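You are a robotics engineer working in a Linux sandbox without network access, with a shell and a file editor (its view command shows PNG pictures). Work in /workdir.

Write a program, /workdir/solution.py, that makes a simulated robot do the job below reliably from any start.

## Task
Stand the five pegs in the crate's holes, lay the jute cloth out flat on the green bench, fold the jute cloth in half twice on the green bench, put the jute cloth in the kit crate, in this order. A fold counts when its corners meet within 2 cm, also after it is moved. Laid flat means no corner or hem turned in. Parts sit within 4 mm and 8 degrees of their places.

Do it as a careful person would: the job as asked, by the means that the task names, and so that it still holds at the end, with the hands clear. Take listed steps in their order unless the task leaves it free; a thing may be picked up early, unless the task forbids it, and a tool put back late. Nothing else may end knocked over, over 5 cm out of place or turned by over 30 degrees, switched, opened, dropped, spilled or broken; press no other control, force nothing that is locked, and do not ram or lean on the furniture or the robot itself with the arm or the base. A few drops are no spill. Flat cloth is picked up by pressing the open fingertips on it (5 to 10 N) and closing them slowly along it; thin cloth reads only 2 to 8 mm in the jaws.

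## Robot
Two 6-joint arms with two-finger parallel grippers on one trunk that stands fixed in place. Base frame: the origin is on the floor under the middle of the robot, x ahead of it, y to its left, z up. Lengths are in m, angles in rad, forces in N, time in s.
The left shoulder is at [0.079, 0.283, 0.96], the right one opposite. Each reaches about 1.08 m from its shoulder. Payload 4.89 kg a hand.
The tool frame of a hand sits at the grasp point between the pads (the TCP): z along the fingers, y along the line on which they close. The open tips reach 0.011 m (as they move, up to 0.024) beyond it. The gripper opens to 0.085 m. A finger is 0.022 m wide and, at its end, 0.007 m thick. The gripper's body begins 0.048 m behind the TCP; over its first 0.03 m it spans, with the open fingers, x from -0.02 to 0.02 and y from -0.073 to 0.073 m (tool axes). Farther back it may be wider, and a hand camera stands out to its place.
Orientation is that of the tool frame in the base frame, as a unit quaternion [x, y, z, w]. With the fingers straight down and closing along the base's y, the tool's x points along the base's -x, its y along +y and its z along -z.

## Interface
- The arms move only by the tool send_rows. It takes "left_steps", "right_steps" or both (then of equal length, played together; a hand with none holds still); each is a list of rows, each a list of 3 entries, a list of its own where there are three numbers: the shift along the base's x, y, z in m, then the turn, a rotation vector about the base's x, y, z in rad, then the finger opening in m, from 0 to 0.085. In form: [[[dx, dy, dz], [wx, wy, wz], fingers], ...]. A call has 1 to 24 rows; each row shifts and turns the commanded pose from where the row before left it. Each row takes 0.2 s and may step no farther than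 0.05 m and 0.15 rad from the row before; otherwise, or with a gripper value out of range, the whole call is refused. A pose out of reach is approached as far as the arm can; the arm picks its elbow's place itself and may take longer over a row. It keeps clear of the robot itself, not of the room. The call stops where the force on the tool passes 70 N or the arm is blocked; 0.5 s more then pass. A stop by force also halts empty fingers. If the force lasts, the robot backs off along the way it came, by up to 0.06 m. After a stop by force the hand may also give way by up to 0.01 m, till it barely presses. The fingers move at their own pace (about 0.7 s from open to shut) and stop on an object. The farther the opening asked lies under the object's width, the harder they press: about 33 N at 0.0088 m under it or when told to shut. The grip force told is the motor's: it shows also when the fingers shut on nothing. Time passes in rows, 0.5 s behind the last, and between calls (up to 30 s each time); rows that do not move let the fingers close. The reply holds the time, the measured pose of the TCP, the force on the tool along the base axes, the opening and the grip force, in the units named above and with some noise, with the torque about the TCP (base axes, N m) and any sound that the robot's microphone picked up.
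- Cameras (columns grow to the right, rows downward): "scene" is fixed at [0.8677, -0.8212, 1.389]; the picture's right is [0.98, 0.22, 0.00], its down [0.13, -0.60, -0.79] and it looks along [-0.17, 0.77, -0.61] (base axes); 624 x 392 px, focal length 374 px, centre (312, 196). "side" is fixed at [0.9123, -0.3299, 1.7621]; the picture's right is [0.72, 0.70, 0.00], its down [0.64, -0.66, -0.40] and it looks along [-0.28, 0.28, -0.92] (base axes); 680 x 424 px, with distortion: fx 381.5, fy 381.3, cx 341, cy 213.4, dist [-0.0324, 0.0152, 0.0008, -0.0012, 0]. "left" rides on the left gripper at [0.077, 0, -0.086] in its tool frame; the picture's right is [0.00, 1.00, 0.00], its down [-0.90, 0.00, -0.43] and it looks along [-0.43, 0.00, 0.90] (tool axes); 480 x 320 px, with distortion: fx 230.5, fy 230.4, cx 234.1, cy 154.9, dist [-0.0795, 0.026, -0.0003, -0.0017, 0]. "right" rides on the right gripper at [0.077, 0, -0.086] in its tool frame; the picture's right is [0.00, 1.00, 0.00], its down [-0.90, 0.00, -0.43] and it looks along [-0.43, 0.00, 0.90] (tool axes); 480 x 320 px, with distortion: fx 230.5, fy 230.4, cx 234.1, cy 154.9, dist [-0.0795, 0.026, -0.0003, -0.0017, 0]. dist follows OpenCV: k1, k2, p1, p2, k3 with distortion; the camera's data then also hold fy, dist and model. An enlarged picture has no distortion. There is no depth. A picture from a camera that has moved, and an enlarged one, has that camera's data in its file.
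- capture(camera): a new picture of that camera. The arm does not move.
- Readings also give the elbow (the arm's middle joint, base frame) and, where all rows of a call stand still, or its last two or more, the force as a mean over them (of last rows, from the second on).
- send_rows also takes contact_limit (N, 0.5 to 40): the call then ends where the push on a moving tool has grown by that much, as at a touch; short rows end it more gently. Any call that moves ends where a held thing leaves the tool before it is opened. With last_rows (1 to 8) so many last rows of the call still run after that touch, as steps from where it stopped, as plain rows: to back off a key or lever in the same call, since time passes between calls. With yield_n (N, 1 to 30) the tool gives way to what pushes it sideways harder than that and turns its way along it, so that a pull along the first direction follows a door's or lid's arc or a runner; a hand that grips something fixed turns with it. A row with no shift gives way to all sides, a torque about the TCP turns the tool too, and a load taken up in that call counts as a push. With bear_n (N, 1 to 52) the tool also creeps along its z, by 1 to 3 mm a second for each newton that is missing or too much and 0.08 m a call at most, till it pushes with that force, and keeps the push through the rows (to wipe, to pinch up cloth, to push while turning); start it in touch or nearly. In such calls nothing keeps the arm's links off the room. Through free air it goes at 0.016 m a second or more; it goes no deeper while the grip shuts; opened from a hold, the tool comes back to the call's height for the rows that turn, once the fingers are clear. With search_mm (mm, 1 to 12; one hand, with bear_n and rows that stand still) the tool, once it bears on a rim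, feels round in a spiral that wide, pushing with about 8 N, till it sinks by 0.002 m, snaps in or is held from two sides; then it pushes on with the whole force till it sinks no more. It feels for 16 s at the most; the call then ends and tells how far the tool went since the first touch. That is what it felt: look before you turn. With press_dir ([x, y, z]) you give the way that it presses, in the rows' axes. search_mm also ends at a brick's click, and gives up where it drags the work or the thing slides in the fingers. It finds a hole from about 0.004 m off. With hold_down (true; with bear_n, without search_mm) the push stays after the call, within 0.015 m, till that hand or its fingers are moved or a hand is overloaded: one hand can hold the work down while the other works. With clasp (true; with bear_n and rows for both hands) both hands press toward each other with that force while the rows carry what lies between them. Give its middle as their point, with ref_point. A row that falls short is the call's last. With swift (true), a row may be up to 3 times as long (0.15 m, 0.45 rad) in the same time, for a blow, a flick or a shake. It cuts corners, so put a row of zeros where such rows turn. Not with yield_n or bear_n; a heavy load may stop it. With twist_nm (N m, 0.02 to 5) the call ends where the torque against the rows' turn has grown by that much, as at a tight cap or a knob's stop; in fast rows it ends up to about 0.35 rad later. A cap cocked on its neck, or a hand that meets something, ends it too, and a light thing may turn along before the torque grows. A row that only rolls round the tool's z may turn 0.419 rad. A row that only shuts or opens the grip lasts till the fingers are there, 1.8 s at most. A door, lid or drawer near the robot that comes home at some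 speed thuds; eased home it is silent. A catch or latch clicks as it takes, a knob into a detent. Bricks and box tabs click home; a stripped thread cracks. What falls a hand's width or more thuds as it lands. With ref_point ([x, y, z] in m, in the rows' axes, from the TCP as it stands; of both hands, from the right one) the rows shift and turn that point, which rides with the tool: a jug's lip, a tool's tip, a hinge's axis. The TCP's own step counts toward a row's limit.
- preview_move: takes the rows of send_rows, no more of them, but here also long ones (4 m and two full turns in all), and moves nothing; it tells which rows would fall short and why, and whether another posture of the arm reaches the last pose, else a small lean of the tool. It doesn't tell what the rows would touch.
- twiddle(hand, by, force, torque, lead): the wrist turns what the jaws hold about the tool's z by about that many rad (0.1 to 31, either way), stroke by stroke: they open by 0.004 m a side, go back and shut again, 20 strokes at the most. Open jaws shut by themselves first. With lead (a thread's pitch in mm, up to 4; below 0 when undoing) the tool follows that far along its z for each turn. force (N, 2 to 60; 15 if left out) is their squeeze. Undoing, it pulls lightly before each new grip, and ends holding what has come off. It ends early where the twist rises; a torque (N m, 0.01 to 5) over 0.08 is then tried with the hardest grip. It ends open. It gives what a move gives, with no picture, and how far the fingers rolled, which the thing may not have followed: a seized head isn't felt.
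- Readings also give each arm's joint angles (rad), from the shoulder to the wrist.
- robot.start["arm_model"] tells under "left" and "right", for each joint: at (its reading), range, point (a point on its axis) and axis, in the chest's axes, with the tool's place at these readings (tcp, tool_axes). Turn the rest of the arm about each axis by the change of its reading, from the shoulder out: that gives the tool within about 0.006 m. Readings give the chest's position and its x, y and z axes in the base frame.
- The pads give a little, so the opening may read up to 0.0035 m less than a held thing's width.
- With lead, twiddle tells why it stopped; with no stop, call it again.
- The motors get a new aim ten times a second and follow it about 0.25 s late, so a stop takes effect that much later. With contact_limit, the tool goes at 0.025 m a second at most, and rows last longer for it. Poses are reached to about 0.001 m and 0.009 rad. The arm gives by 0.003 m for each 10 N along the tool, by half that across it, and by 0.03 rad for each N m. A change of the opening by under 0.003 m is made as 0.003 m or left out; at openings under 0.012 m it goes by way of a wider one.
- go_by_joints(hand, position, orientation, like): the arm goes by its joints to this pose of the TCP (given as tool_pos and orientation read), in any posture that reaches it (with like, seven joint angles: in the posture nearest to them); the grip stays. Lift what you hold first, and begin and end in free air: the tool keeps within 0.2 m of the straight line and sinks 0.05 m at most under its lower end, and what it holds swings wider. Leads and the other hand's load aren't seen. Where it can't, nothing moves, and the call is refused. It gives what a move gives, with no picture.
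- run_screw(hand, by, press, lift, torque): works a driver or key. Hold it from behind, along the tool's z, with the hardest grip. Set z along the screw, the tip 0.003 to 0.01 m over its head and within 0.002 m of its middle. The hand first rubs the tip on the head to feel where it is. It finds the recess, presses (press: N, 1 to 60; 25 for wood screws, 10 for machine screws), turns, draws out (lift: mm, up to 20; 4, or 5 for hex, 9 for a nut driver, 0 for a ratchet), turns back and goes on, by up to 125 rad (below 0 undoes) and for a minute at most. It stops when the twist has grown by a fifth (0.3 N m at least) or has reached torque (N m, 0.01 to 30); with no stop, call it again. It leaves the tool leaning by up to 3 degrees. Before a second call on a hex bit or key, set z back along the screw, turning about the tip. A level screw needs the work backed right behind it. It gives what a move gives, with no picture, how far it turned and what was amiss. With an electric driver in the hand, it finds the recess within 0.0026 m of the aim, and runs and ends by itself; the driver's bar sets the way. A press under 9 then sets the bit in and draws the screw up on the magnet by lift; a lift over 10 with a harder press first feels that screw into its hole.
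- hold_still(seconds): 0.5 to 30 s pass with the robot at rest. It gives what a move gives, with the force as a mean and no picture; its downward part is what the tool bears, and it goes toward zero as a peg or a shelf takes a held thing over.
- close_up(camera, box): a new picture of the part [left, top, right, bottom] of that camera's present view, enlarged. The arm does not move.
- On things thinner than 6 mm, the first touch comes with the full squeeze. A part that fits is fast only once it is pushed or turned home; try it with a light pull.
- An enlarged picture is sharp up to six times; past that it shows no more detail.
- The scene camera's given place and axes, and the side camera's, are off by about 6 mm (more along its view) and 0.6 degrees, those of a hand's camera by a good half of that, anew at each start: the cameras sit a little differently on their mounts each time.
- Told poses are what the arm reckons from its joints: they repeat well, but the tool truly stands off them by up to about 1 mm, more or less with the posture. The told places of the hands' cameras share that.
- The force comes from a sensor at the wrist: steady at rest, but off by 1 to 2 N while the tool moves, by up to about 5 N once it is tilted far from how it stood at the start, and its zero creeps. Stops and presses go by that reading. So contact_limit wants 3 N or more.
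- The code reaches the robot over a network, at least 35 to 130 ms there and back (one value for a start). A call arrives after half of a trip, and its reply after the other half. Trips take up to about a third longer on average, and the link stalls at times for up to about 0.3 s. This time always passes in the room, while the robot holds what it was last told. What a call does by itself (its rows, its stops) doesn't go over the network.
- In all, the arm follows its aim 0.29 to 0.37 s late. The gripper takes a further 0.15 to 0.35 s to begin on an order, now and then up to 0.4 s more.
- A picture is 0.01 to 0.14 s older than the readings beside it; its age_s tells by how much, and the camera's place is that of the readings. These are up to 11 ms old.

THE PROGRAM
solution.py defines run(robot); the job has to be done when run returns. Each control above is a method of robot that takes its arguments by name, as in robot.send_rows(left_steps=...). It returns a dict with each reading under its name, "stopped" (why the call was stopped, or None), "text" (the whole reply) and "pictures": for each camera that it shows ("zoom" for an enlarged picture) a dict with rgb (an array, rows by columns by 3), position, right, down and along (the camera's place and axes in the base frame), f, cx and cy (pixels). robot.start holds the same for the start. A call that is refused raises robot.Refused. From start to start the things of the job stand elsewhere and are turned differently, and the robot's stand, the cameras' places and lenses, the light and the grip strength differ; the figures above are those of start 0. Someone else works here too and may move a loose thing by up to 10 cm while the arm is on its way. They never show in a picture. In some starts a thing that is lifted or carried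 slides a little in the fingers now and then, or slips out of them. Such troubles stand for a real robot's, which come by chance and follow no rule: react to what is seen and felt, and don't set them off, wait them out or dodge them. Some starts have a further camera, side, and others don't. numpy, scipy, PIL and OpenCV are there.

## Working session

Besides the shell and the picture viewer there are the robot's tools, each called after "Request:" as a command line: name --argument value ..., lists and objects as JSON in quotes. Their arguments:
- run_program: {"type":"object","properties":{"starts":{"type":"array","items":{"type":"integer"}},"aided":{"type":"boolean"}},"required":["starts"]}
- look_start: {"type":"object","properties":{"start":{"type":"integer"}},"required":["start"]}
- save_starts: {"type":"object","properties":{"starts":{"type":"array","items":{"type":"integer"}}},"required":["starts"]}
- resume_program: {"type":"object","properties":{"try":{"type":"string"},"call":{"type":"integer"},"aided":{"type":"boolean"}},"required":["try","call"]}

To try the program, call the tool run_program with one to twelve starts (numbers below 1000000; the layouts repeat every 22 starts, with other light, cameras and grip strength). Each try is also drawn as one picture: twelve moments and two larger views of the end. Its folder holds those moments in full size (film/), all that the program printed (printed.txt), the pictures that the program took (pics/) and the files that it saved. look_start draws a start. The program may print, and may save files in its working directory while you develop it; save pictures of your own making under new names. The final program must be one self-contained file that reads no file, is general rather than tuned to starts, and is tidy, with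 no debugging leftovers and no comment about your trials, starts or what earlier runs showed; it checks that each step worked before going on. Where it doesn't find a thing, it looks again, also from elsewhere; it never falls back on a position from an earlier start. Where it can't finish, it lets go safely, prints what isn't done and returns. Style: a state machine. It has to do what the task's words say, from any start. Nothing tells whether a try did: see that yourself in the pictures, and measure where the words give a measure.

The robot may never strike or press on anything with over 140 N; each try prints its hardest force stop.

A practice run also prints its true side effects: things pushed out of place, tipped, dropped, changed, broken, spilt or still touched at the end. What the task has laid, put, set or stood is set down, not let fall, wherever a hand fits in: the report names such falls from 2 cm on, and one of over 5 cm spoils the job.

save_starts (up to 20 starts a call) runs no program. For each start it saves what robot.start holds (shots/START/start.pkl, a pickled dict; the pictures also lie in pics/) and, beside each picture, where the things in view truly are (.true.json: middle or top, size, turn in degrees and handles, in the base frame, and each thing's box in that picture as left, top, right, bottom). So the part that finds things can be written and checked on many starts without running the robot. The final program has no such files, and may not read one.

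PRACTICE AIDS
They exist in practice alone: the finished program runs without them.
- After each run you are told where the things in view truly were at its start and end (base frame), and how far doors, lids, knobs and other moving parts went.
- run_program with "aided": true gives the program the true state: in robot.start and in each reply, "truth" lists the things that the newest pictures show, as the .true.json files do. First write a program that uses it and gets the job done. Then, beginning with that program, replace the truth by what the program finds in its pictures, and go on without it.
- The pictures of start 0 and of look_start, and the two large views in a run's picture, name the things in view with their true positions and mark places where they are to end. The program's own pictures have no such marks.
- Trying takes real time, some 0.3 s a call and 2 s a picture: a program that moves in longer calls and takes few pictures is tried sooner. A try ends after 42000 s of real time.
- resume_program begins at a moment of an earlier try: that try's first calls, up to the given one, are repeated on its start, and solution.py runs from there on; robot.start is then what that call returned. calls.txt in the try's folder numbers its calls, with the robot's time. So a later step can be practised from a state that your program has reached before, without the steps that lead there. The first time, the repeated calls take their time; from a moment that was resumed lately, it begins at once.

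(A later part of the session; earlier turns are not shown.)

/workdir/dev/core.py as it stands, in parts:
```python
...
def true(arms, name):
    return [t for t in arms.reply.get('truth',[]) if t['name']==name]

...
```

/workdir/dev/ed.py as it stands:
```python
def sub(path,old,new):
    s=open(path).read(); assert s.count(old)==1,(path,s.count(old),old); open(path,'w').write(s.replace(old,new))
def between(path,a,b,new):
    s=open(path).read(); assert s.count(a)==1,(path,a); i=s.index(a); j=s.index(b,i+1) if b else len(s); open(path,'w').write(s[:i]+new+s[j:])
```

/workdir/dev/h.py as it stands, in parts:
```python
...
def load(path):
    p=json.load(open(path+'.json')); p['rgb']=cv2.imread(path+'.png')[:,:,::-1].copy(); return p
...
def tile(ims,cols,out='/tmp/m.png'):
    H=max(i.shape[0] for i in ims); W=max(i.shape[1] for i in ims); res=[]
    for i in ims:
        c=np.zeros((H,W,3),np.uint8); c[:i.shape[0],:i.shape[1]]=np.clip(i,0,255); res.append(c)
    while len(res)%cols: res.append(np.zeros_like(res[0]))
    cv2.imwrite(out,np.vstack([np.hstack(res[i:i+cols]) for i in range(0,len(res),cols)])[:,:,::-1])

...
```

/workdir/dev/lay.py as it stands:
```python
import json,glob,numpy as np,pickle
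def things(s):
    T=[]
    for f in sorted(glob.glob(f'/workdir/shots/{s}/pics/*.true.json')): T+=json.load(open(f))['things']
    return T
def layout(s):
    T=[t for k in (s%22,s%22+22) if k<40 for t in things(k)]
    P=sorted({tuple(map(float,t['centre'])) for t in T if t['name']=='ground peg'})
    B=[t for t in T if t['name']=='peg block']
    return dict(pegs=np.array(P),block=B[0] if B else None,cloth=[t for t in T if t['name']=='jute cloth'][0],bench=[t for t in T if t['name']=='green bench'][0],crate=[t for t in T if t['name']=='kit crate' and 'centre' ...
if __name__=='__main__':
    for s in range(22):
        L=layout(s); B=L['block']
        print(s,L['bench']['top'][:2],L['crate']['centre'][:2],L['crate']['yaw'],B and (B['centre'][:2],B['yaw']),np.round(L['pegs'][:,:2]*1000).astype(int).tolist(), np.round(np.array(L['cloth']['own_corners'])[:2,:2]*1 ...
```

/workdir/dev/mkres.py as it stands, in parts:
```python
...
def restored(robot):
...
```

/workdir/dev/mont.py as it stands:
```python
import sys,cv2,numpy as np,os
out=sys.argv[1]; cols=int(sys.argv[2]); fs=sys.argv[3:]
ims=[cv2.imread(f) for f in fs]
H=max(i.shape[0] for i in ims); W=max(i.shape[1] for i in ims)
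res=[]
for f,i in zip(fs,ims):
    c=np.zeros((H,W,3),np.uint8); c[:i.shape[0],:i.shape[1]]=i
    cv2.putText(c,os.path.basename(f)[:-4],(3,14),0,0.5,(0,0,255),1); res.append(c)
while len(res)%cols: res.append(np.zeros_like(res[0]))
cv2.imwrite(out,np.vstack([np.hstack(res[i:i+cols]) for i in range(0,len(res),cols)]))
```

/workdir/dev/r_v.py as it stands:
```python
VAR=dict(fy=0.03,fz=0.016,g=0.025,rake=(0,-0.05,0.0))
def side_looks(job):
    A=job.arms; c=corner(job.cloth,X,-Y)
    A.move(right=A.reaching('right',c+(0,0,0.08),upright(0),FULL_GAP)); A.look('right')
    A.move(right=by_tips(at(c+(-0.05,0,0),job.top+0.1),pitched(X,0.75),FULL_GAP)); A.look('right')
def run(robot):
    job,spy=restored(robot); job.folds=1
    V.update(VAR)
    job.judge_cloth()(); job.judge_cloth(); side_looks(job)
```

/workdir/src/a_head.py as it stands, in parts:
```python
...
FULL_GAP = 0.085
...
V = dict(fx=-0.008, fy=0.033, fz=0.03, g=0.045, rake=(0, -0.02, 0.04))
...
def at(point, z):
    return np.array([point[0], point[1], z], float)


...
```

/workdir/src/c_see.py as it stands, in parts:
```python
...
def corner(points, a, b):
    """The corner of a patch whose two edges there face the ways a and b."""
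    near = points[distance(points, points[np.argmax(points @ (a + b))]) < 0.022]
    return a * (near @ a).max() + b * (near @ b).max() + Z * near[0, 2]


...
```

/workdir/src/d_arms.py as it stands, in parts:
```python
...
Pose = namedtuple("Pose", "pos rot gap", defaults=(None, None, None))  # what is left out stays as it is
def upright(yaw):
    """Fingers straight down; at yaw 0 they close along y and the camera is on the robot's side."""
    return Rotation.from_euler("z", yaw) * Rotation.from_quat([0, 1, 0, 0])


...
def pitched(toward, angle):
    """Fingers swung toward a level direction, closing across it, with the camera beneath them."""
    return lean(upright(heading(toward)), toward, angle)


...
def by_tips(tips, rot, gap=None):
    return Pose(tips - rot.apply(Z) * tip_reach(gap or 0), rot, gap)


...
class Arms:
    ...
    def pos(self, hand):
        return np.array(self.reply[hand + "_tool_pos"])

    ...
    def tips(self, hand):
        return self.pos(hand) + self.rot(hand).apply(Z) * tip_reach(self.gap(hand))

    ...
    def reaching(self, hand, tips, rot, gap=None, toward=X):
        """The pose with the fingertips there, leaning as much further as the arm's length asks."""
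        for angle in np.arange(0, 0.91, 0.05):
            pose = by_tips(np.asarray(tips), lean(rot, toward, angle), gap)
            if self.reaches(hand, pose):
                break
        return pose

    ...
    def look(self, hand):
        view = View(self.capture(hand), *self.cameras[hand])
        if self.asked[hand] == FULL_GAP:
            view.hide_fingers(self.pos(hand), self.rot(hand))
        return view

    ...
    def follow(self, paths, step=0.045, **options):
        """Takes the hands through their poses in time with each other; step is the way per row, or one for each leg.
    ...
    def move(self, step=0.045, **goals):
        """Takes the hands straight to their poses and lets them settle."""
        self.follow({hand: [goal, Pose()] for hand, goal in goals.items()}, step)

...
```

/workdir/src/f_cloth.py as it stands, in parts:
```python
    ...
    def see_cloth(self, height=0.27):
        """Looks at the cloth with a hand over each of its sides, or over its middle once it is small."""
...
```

View /tmp/m.png

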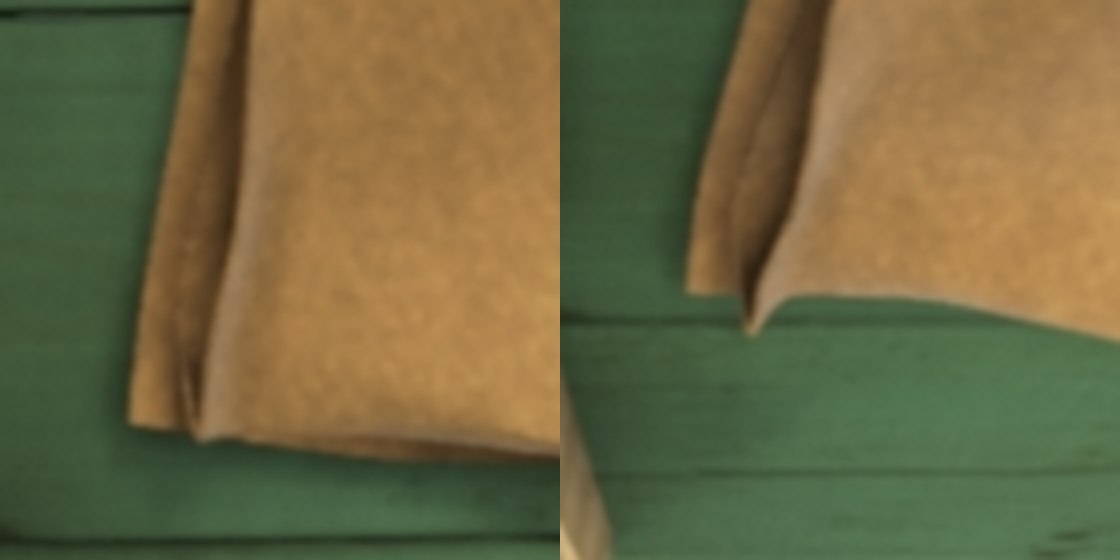

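```bash
cd /workdir; python3 - <<'E'
exec(open('dev/ed.py').read())
between('src/f_cloth.py','        near, far = arms.pos(roller)','        arms.move(left=Pose(arms.pos("left") + 0.3','''        near, far = arms.pos(roller), arms.tips(pincher)
        arms.follow({pincher: [Pose(gap=V['g'])]})
        arms.follow({pincher: [arms.reaching(pincher, at(far + (dx, dy, 0), self.top + z), upright(0), V['g']) for dx, dy, z in V['rake']]}, V['step'])
        arms.follow({roller: [Pose(gap=0.015), Pose(near + (-0.04, 0, 0.012)), Pose(near + (-0.05, 0, 0.12))],
                     pincher: [Pose(), Pose(), arms.reaching(pincher, far + 0.15 * Z, upright(0), 0.045)]}, (0.02, 0.02, 0.045))
''')
E
cat > dev/v.sh <<'E'
#!/bin/bash
# v.sh run runner 'dict(...)'
cd /workdir; echo "VAR=$3" > dev/r_v.py; cat dev/$2.py >> dev/r_v.py; python3 dev/mkres.py $1 r_v
E
chmod +x dev/v.sh; dev/v.sh 023_start0 r_f2 "dict(fx=-0.006,fy=0.028,fz=0.018,g=0.02,rake=[(0,0,0.009),(0,-0.05,0.007),(0,-0.05,0.04)],step=0.012)"
cat > dev/z2.py <<'E'
exec(open('/workdir/dev/h.py').read())
ims=[]
for d in sys.argv[1:]:
    F=sorted(glob.glob(f'/workdir/runs/{d}/pics/*_right.png'))[-3:]
    for f,box in zip(F,((slice(40,220),slice(140,320)),(slice(30,210),slice(180,360)),(slice(20,200),slice(180,360)))):
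        ims.append(cv2.resize(cv2.imread(f)[:,:,::-1][box],None,fx=2,fy=2,interpolation=cv2.INTER_CUBIC))
tile(ims,3)
E
```

```text
(no output)
```

Request:
resume_program --try "023_start0" --call 187 --aided true

```text
start 0: the program ran to its end; ended at 358 s after 26 calls; force stops 0; side effects: none; picture: runs/025_start0/film.png
truly, at the start (base frame, m): ground peg middle [0.67, 0.26, 0.798], turned -82.0 degrees; ground peg middle [0.699, 0.313, 0.798], turned -82.0 degrees; ground peg middle [0.741, 0.27, 0.798], turned -82.0 degrees; ground peg middle [0.77, 0.323, 0.798], turned -82.0 degrees; ground peg middle [0.812, 0.28, 0.798], turned -82.0 degrees; jute cloth middle [0.791, -0.028, 0.743], its own corners [[0.688, 0.161, 0.741], [0.61, -0.175, 0.742], [0.663, -0.083, 0.742], [0.806, 0.04, 0.743]], 56% lying open; green bench top [0.86, -0.01, 0.74], turned -90.0 degrees; kit crate top [0.839, -0.37, 0.745], turned -90.0 degrees; peg block middle [0.739, 0.297, 0.757], turned -82.0 degrees; kit crate middle [0.82, -0.37, 0.76], turned -90.0 degrees
truly, at the end (base frame, m): ground peg middle [0.678, -0.466, 0.798], turned 111.0 degrees; ground peg middle [0.678, -0.322, 0.798], turned 104.0 degrees; ground peg middle [0.678, -0.418, 0.798], turned 105.0 degrees; ground peg middle [0.678, -0.274, 0.798], turned 105.0 degrees; ground peg middle [0.678, -0.37, 0.798], turned 108.0 degrees; jute cloth middle [0.682, -0.121, 0.745], its own corners [[0.565, -0.186, 0.747], [0.568, -0.183, 0.737], [0.562, -0.181, 0.738], [0.564, -0.182, 0.74]], 26% lying open; green bench top [0.86, -0.01, 0.74], turned -90.0 degrees; kit crate top [0.839, -0.37, 0.745], turned -90.0 degrees; kit crate middle [0.819, -0.37, 0.76], turned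 -90.0 degrees; peg block middle [0.739, 0.297, 0.757], turned -82.0 degrees
```

```bash
cd /workdir; python3 dev/z2.py 024_start0 025_start0
```

```text
(no output)
```

View /tmp/m.png

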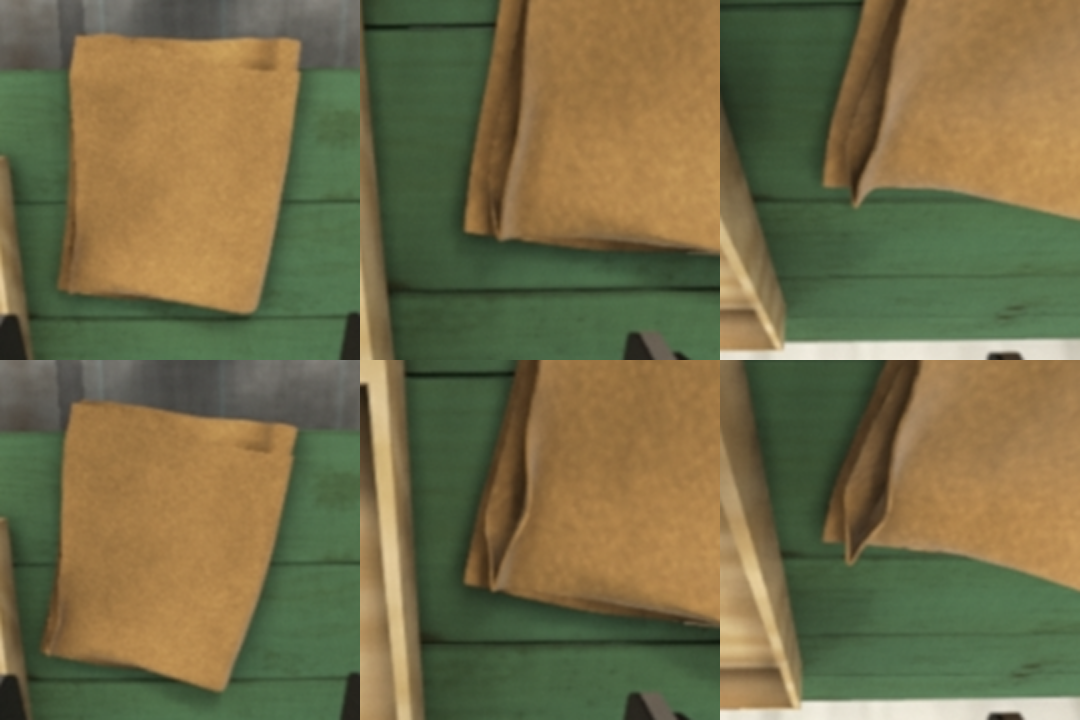

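```bash
cd /workdir; F=$(ls runs/023_start53/pics/*_right.png | tail -1); python3 - <<E
import cv2,numpy as np
a=cv2.resize(cv2.imread('$F')[40:280,120:360],None,fx=3,fy=3,interpolation=cv2.INTER_CUBIC)
b=cv2.imread('runs/023_start53/film.png')[600:]; b=cv2.resize(b,None,fx=0.9,fy=0.9)
H=max(a.shape[0],b.shape[0]); o=np.zeros((H,a.shape[1]+b.shape[1],3),np.uint8); o[:a.shape[0],:a.shape[1]]=a; o[:b.shape[0],a.shape[1]:]=b; cv2.imwrite('/tmp/m.png',o)
E
tail -1 runs/023_start53/log.jsonl | cut -c1-500; python3 -c "
import json;d=json.load(open('/workdir/shots/0/pics/000_scene.true.json'));print([t for t in d['things'] if 'jute' in t['name']])"
```

```text
{"tag": "check_crate", "t": 403.2, "n": 231, "gaps": [0.0851, 0.0851], "C": [[0.727, -0.398, 0.752], [0.725, -0.4, 0.746], [0.718, -0.396, 0.747], [0.723, -0.402, 0.747]], "Q": [[0.714, -0.229, 0.753], [0.723, -0.402, 0.747], [0.928, -0.411, 0.761], [0.94, -0.234, 0.756]], "open": 0.27, "crate": [0.818, -0.32, 0.76, -90.0], "pegs": [[0.675, -0.417, 0.798, 0], [0.677, -0.32, 0.798, 2], [0.675, -0.369, 0.798, 0], [0.675, -0.271, 0.798, 0], [0.675, -0.224, 0.798, 0]]}
[{'name': 'jute cloth', 'centre': [0.791, -0.028, 0.743], 'corners': [[0.688, 0.161, 0.741], [0.61, -0.175, 0.742], [0.817, -0.22, 0.746], [0.905, 0.109, 0.745]], 'top_z': 0.778, 'own_corners': [[0.688, 0.161, 0.741], [0.61, -0.175, 0.742], [0.663, -0.083, 0.742], [0.806, 0.04, 0.743]], 'lies_open': 0.56, 'box': [268, 164, 406, 257]}]
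```

View /tmp/m.png

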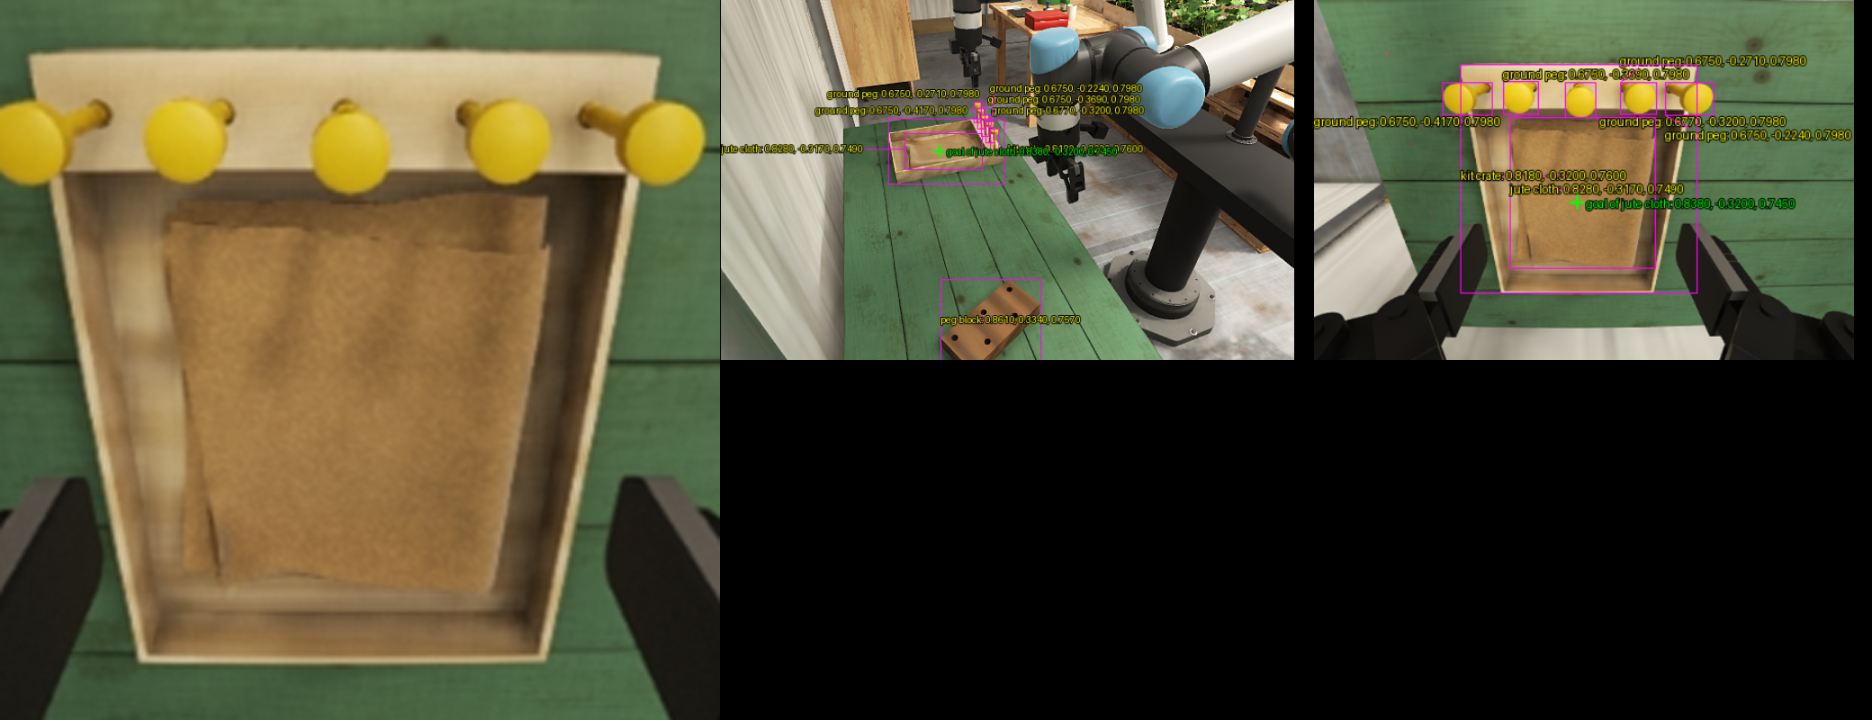

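```bash
cd /workdir; ls -d runs/015* | tr '\n' ' '; ls runs/015_start0 | tr '\n' ' '; grep -n "def pinch3" -A14 dev/*.py | head -40; tail -12 dev/e9.py; python3 dev/mont.py /tmp/m.png 4 $(ls runs/015_start*/c_fold2*.png | head -8)
```

```text
runs/015_start13 runs/015_start2 runs/015_start24 runs/015_start25 runs/015_start27 runs/015_start3 runs/015_start35 runs/015_start5 dev/cl2.py:1:def pinch3(arms, spots, force=9, high=0.05, asym=1.0, floor=BZ):
dev/cl2.py-2-    """spots: hand -> (edge point, inward direction, rot, d, o)"""
dev/cl2.py-3-    goal={h:by_tips(at(p+n*(d-o)/2,floor+0.008),R,d+o) for h,(p,n,R,d,o) in spots.items()}
dev/cl2.py-4-    arms.follow({h:[Pose(g.pos+high*Z,g.rot,g.gap),g] for h,g in goal.items()},step=[0.045,0.025])
dev/cl2.py-5-    P={}
dev/cl2.py-6-    for h,(p,n,R,d,o) in spots.items():
dev/cl2.py-7-        gaps=list(np.linspace(d+o,0.014,5))[1:]+[0.0]; p0=arms.pos(h)
dev/cl2.py-8-        sh=[0]+[(d+o-max(g,0.005))/2*asym for g in gaps]
dev/cl2.py-9-        P[h]=[Pose()]*5+[Pose(p0+n*s,None,g) for s,g in zip(sh,gaps+[0.0])]+[Pose()]*2
dev/cl2.py-10-    arms.follow(P,bear_n=force)
dev/cl2.py-11-
dev/cl2.py-12-def fold1b(arms,dv,xb,var):
dev/cl2.py-13-    C=dv.corners(); near=sorted(range(4),key=lambda k:C[k][0]); s=var['s']
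dev/cl2.py-14-    a,b=sorted(near[:2],key=lambda k:-C[k][1]); fa,fb=sorted(near[2:],key=lambda k:-C[k][1])
dev/cl2.py-15-    pinch(arms,edge_spots(C[a],C[b]),d=var['d'])
def run(robot):
    arms=Arms(robot); dv=Dev(arms); s=start_no(robot)
    k=[3,25,2,24,13,35,5,27,7].index(s)
    var=dict(d=0.033,h=0.018,out=0.03,h1=[0.009,0.018,0.028][k%3],g1=[0.025,0.045,0.07][k//3],in1=0.035,in2=0.035,h2=[0.014,0.022,0.032][k%3],g2=[0.025,0.045,0.07][k//3],T=['y','x','diag'][(k+k//3)%3])
    log(s=s,var=var)
    lay_flat(arms,dv,0.59,-0.03,var)
    zfold1(arms,dv,0.59,-0.03,var)
    zfold2(arms,dv,0.05,var)
    transfer3(arms,dv,np.array([0.839,-0.37,0.745]),var)ls: cannot access 'runs/015_start0': No such file or directory
```

View /tmp/m.png

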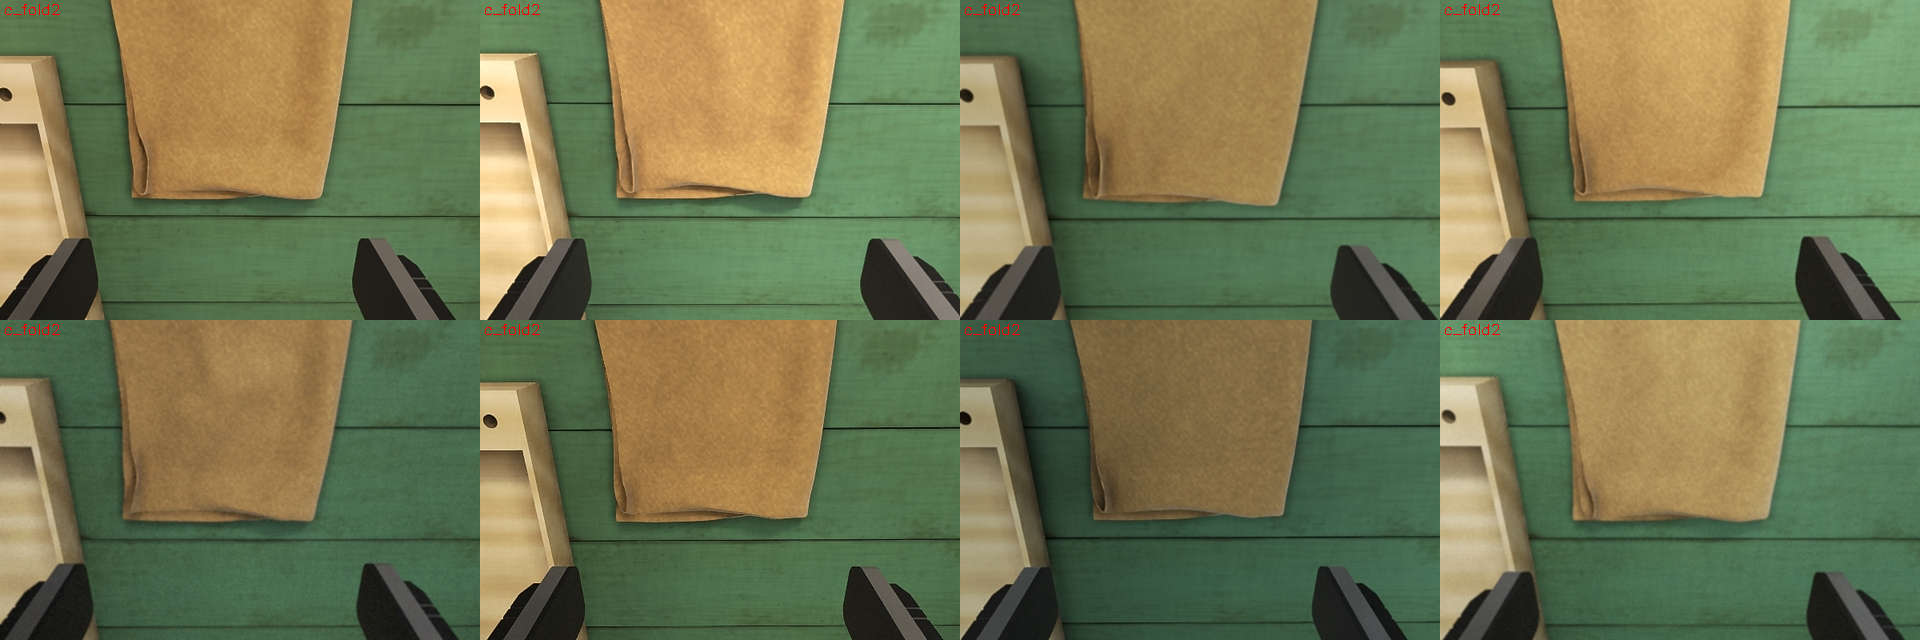

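```bash
cd /workdir; cat > dev/r_f3.py <<'E'
def side_looks(job):
    A=job.arms; c=corner(job.cloth,X,-Y)
    A.move(right=A.reaching('right',c+(0,0,0.08),upright(0),FULL_GAP)); A.look('right')
    A.move(right=by_tips(at(c+(-0.05,0,0),job.top+0.1),pitched(X,0.75),FULL_GAP)); A.look('right')
def run(robot):
    job,spy=restored(robot); job.folds=2; A=job.arms
    job.see_cloth(); c=corner(job.cloth,X,-Y); rot=upright(0)
    def P(dy,z): return by_tips(at(c+(-0.012,dy,0),job.top+z),rot,0)
    A.follow({'right':[P(0.035,0.08),P(0.035,0.025),P(0.018,0.018),P(0.008,0.008)]},(0.045,0.03,0.01,0.006))
    A.follow({'right':[Pose()]*12},bear_n=12)
    A.follow({'right':[Pose(A.pos('right')+0.06*Z)]},0.01)
    job.see_cloth(); side_looks(job)
E
python3 dev/mkres.py 023_start0 r_f3
```

```text
(no output)
```

Request:
resume_program --try "023_start0" --call 205 --aided true

```text
start 0: the program ran to its end; ended at 364 s after 11 calls; force stops 0; side effects: none; picture: runs/026_start0/film.png
truly, at the start (base frame, m): ground peg middle [0.67, 0.26, 0.798], turned -82.0 degrees; ground peg middle [0.699, 0.313, 0.798], turned -82.0 degrees; ground peg middle [0.741, 0.27, 0.798], turned -82.0 degrees; ground peg middle [0.77, 0.323, 0.798], turned -82.0 degrees; ground peg middle [0.812, 0.28, 0.798], turned -82.0 degrees; jute cloth middle [0.791, -0.028, 0.743], its own corners [[0.688, 0.161, 0.741], [0.61, -0.175, 0.742], [0.663, -0.083, 0.742], [0.806, 0.04, 0.743]], 56% lying open; green bench top [0.86, -0.01, 0.74], turned -90.0 degrees; kit crate top [0.839, -0.37, 0.745], turned -90.0 degrees; peg block middle [0.739, 0.297, 0.757], turned -82.0 degrees; kit crate middle [0.82, -0.37, 0.76], turned -90.0 degrees
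truly, at the end (base frame, m): ground peg middle [0.678, -0.466, 0.798], turned 111.0 degrees; ground peg middle [0.678, -0.322, 0.798], turned 104.0 degrees; ground peg middle [0.678, -0.418, 0.798], turned 105.0 degrees; ground peg middle [0.678, -0.274, 0.798], turned 105.0 degrees; ground peg middle [0.678, -0.37, 0.798], turned 108.0 degrees; jute cloth middle [0.672, -0.111, 0.745], its own corners [[0.559, -0.185, 0.743], [0.569, -0.184, 0.735], [0.563, -0.184, 0.736], [0.558, -0.18, 0.735]], 26% lying open; green bench top [0.86, -0.01, 0.74], turned -90.0 degrees; kit crate top [0.839, -0.37, 0.745], turned -90.0 degrees; kit crate middle [0.819, -0.37, 0.76], turned -90.0 degrees; peg block middle [0.739, 0.297, 0.757], turned -82.0 degrees
```

```bash
cd /workdir; python3 dev/z2.py 024_start0 026_start0
```

```text
(no output)
```

View /tmp/m.png

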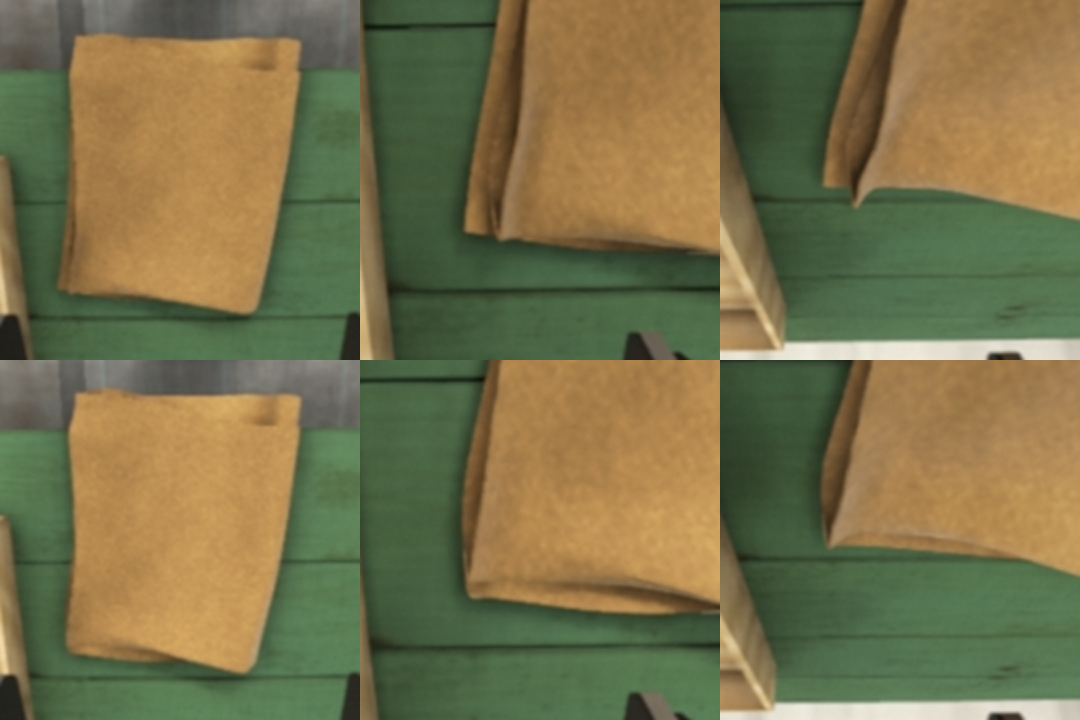

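```bash
cd /workdir && wc -l src/* dev/* && cat build.sh && cat src/a_head.py src/b_view.py
```

```text
    71 src/a_head.py
    75 src/b_view.py
   201 src/c_see.py
   166 src/d_arms.py
   291 src/e_pegs.py
   240 src/f_cloth.py
    69 src/g_run.py
    14 dev/an5.py
    92 dev/base.py
   104 dev/cl1.py
    74 dev/cl2.py
    51 dev/cl3.py
    85 dev/cl4.py
   110 dev/core.py
    21 dev/e1.py
    12 dev/e10.py
    22 dev/e2.py
    18 dev/e3.py
    29 dev/e4.py
    29 dev/e5.py
     9 dev/e6.py
    10 dev/e7.py
    10 dev/e8.py
     9 dev/e9.py
     4 dev/ed.py
     8 dev/fp.py
     4 dev/fp_gen.py
    35 dev/h.py
    27 dev/kin.py
     4 dev/last.sh
     3 dev/last3.sh
    14 dev/lay.py
    27 dev/lg.py
    21 dev/mkres.py
    10 dev/mont.py
    31 dev/p0.py
    16 dev/p1.py
    43 dev/p2.py
     2 dev/r_all.py
    17 dev/r_edge.py
     8 dev/r_f2.py
    12 dev/r_f3.py
     9 dev/r_v.py
    14 dev/reach.py
    11 dev/sheet.py
    14 dev/show2.py
    11 dev/showlog.py
     9 dev/summ.py
    11 dev/summ2.py
     3 dev/v.sh
    17 dev/view.py
    42 dev/wrap.py
     7 dev/z2.py
  2246 total
#!/bin/bash
cd /workdir
if [ -z "$1" ]; then cat src/[a-z]_*.py > solution.py; else cat src/[a-z]_*.py dev/wrap.py dev/$1.py > solution.py; fi
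python3 -c "import ast;ast.parse(open('solution.py').read())" && wc -l solution.py
"""Stands five pegs in the crate's holes, spreads the jute cloth, folds it twice and lays it in the crate.

The left hand draws each peg by its head and passes it to the right hand, which sets it.  Whenever the
cloth has to be lifted it is first slid a little over the bench's front edge, so that the jaws can take
it by its faces without curling a corner.  Every place comes from the pictures of the two hand cameras;
the bench is taken to stand square to the robot.
"""
import re
from collections import Counter, namedtuple
from itertools import combinations

import cv2
import numpy as np
from scipy import ndimage, optimize
from scipy.spatial.transform import Rotation

STEPS = ("stand the pegs in the crate", "lay the cloth flat", "fold it once", "fold it twice", "put it in the crate")
HANDS = ("left", "right")
SIDE = {"left": 1, "right": -1}
X, Y, Z = np.eye(3)

# Sizes of the robot and of the things, in metres.
FULL_GAP = 0.085
ARM_LENGTH, WRIST_OFFSET, WRIST_LINK, HAND_LENGTH = 0.805, 0.133, 0.1, 0.242
PEG_COUNT = 5
PEG_SPAN = 0.101  # from the middle of the head to the tip
HEAD_WIDTH, SHAFT_WIDTH = 0.024, 0.009
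HOLE_PITCH, HOLE_DEPTH, RAIL_HEIGHT = 0.048, 0.035, 0.040
HEAD_HEIGHT = RAIL_HEIGHT - HOLE_DEPTH + PEG_SPAN  # over the bench, in the block as in the crate
CRATE_LENGTH, CRATE_WIDTH, RAIL_WIDTH, CRATE_WALL = 0.33, 0.24, 0.044, 0.006
CLOTH_LENGTH, CLOTH_WIDTH = 0.436, 0.355
CLOTH_SHAPES = ((CLOTH_LENGTH, CLOTH_WIDTH), (CLOTH_LENGTH / 2, CLOTH_WIDTH), (CLOTH_LENGTH / 2, CLOTH_WIDTH / 2))
BLOCK_RIM = 0.022  # from a peg to the block's side

# How things are held: lengths in metres, angles in radians.
HEAD_PITCH = 0.3  # between the left hand and a peg that it draws
SHAFT_PITCH = 0.9  # between the right hand and a peg that it sets
SHAFT_GRIP = 0.045  # from the head to the right hand's grip
EDGE_PITCH = 1.15  # of a hand that takes cloth at the bench's edge
OVERHANG = 0.024
HEM_INSET = 0.012  # from the cloth's side to the middle of a finger
PINCH_GAPS = (0.039, 0.033, 0.026, 0.02, 0.014, 0)


V = dict(fx=-0.008, fy=0.033, fz=0.03, g=0.045, rake=(0, -0.02, 0.04))


class Setback(Exception):
    """A step did not work out; the job looks again and goes on from what it finds."""


def unit(v):
    return np.asarray(v, float) / np.linalg.norm(v)


def at(point, z):
    return np.array([point[0], point[1], z], float)


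def heading(v):
    return float(np.arctan2(v[1], v[0]))


def distance(a, b):
    return np.linalg.norm(np.subtract(a, b), axis=-1)


def nearest(points, goal, within):
    """The point nearest to goal, or None if none is that near."""
    return min((p for p in points if distance(p, goal) < within), key=lambda p: distance(p, goal), default=None)


# ---------------------------------------------------------------- cameras

class View:
    """A picture with its camera.

    mount is the camera's shift and turn from its told place, in its own axes.  Colours are given
    relative to green, the bench's colour in this camera, which takes out the light and the colour cast.
    """

    def __init__(self, picture, mount=np.zeros(6), green=1.0):
        told = np.array([picture["right"], picture["down"], picture["along"]], float)
        self.rgb = (np.asarray(picture["rgb"]) / green).astype(np.float32)
        self.pos = np.asarray(picture["position"], float) + mount[:3] @ told
        self.axes = Rotation.from_rotvec(mount[3:]).as_matrix().T @ told
        self.focus = np.array([picture["f"], picture.get("fy", picture["f"])], float)
        self.centre = np.array([picture["cx"], picture["cy"]], float) - 0.5
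        self.dist = picture.get("dist", np.zeros(5))

    def pixels(self, points):
        local = (points - self.pos) @ self.axes.T
        x, y = np.moveaxis(local[..., :2] / np.maximum(local[..., 2:], 1e-3), -1, 0)
        k1, k2, p1, p2, k3 = self.dist
        r2 = np.minimum(x * x + y * y, 3.0)
        radial = 1 + r2 * (k1 + r2 * (k2 + r2 * k3))
        bent = np.stack([x * radial + 2 * p1 * x * y + p2 * (r2 + 2 * x * x),
                         y * radial + 2 * p2 * x * y + p1 * (r2 + 2 * y * y)], -1)
        return np.clip(bent, -9, 9) * self.focus + self.centre

    def colours(self, points):
        """The colours at a two-dimensional array of points; black where they are out of the picture."""
        return cv2.remap(self.rgb, self.pixels(points).astype(np.float32), None, cv2.INTER_LINEAR)

    def ray(self, point):
        return self.pos, unit(point - self.pos)

    def hide_fingers(self, pos, rot):
        """Blacks out the corners of the picture in which the fully open fingers stand."""
        tips = pos + rot.apply([(0.012, side * (FULL_GAP / 2 - 0.006), 0.012) for side in (-1, 1)])
        (left, row), (right, _) = self.pixels(tips).astype(int)
        self.rgb[row:, :left] = self.rgb[row:, right:] = 0


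def mount_error(picture, pos, rot):
    """How a hand's camera sits off its told place, from the outline of the fully open pads."""
    stretches = (((-0.011, 0, -0.012), (-0.011, 0, 0.006), (-1, 0, 0)),
                 ((-0.006, 0, 0.0112), (0.006, 0, 0.0112), (0, 0, 1)),
                 ((0.0103, 0.001, 0.0093), (0.0103, 0.006, 0.0093), (0.4, 0, 0.3)))
    inner, outer = (pos + rot.apply([(point + Y * FULL_GAP / 2 + side * np.array(out)) * (1, finger, 1)
                                     for first, last, out in stretches for finger in (-1, 1)
                                     for point in np.linspace(first, last, 10)]) for side in (-0.001, 0.001))

    def contrast(view, shifts):
        moved = -shifts[:, None] @ view.axes
        step = np.abs(view.colours(inner + moved) - view.colours(outer + moved)).sum(-1)
        return np.sqrt(step).sum(-1)

    def mount(values):
        return np.r_[values[:3], 0, 0, 20 * values[3]]

    shifts = np.mgrid[-9:10, -9:10, -14:15].reshape(3, -1).T * 0.001
    rough = np.r_[shifts[np.argmax(contrast(View(picture), shifts))], 0]
    fit = optimize.minimize(lambda values: -contrast(View(picture, mount(values)), np.zeros((1, 3)))[0], rough,
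                            method="Nelder-Mead",
                            options={"initial_simplex": rough + 0.0005 * np.eye(5, 4), "xatol": 2e-5, "fatol": 0.1})
    return mount(fit.x)


def bench_green(pictures):
    pixels = np.concatenate([np.reshape(p["rgb"], (-1, 3)) for p in pictures]).astype(float)
    green = pixels[pixels[:, 1] > 1.12 * np.maximum(pixels[:, 0], pixels[:, 2]) + 3]
    if len(green) < len(pixels) / 50:
        raise Setback("the green bench is not in sight")
    return np.median(green, axis=0)
```

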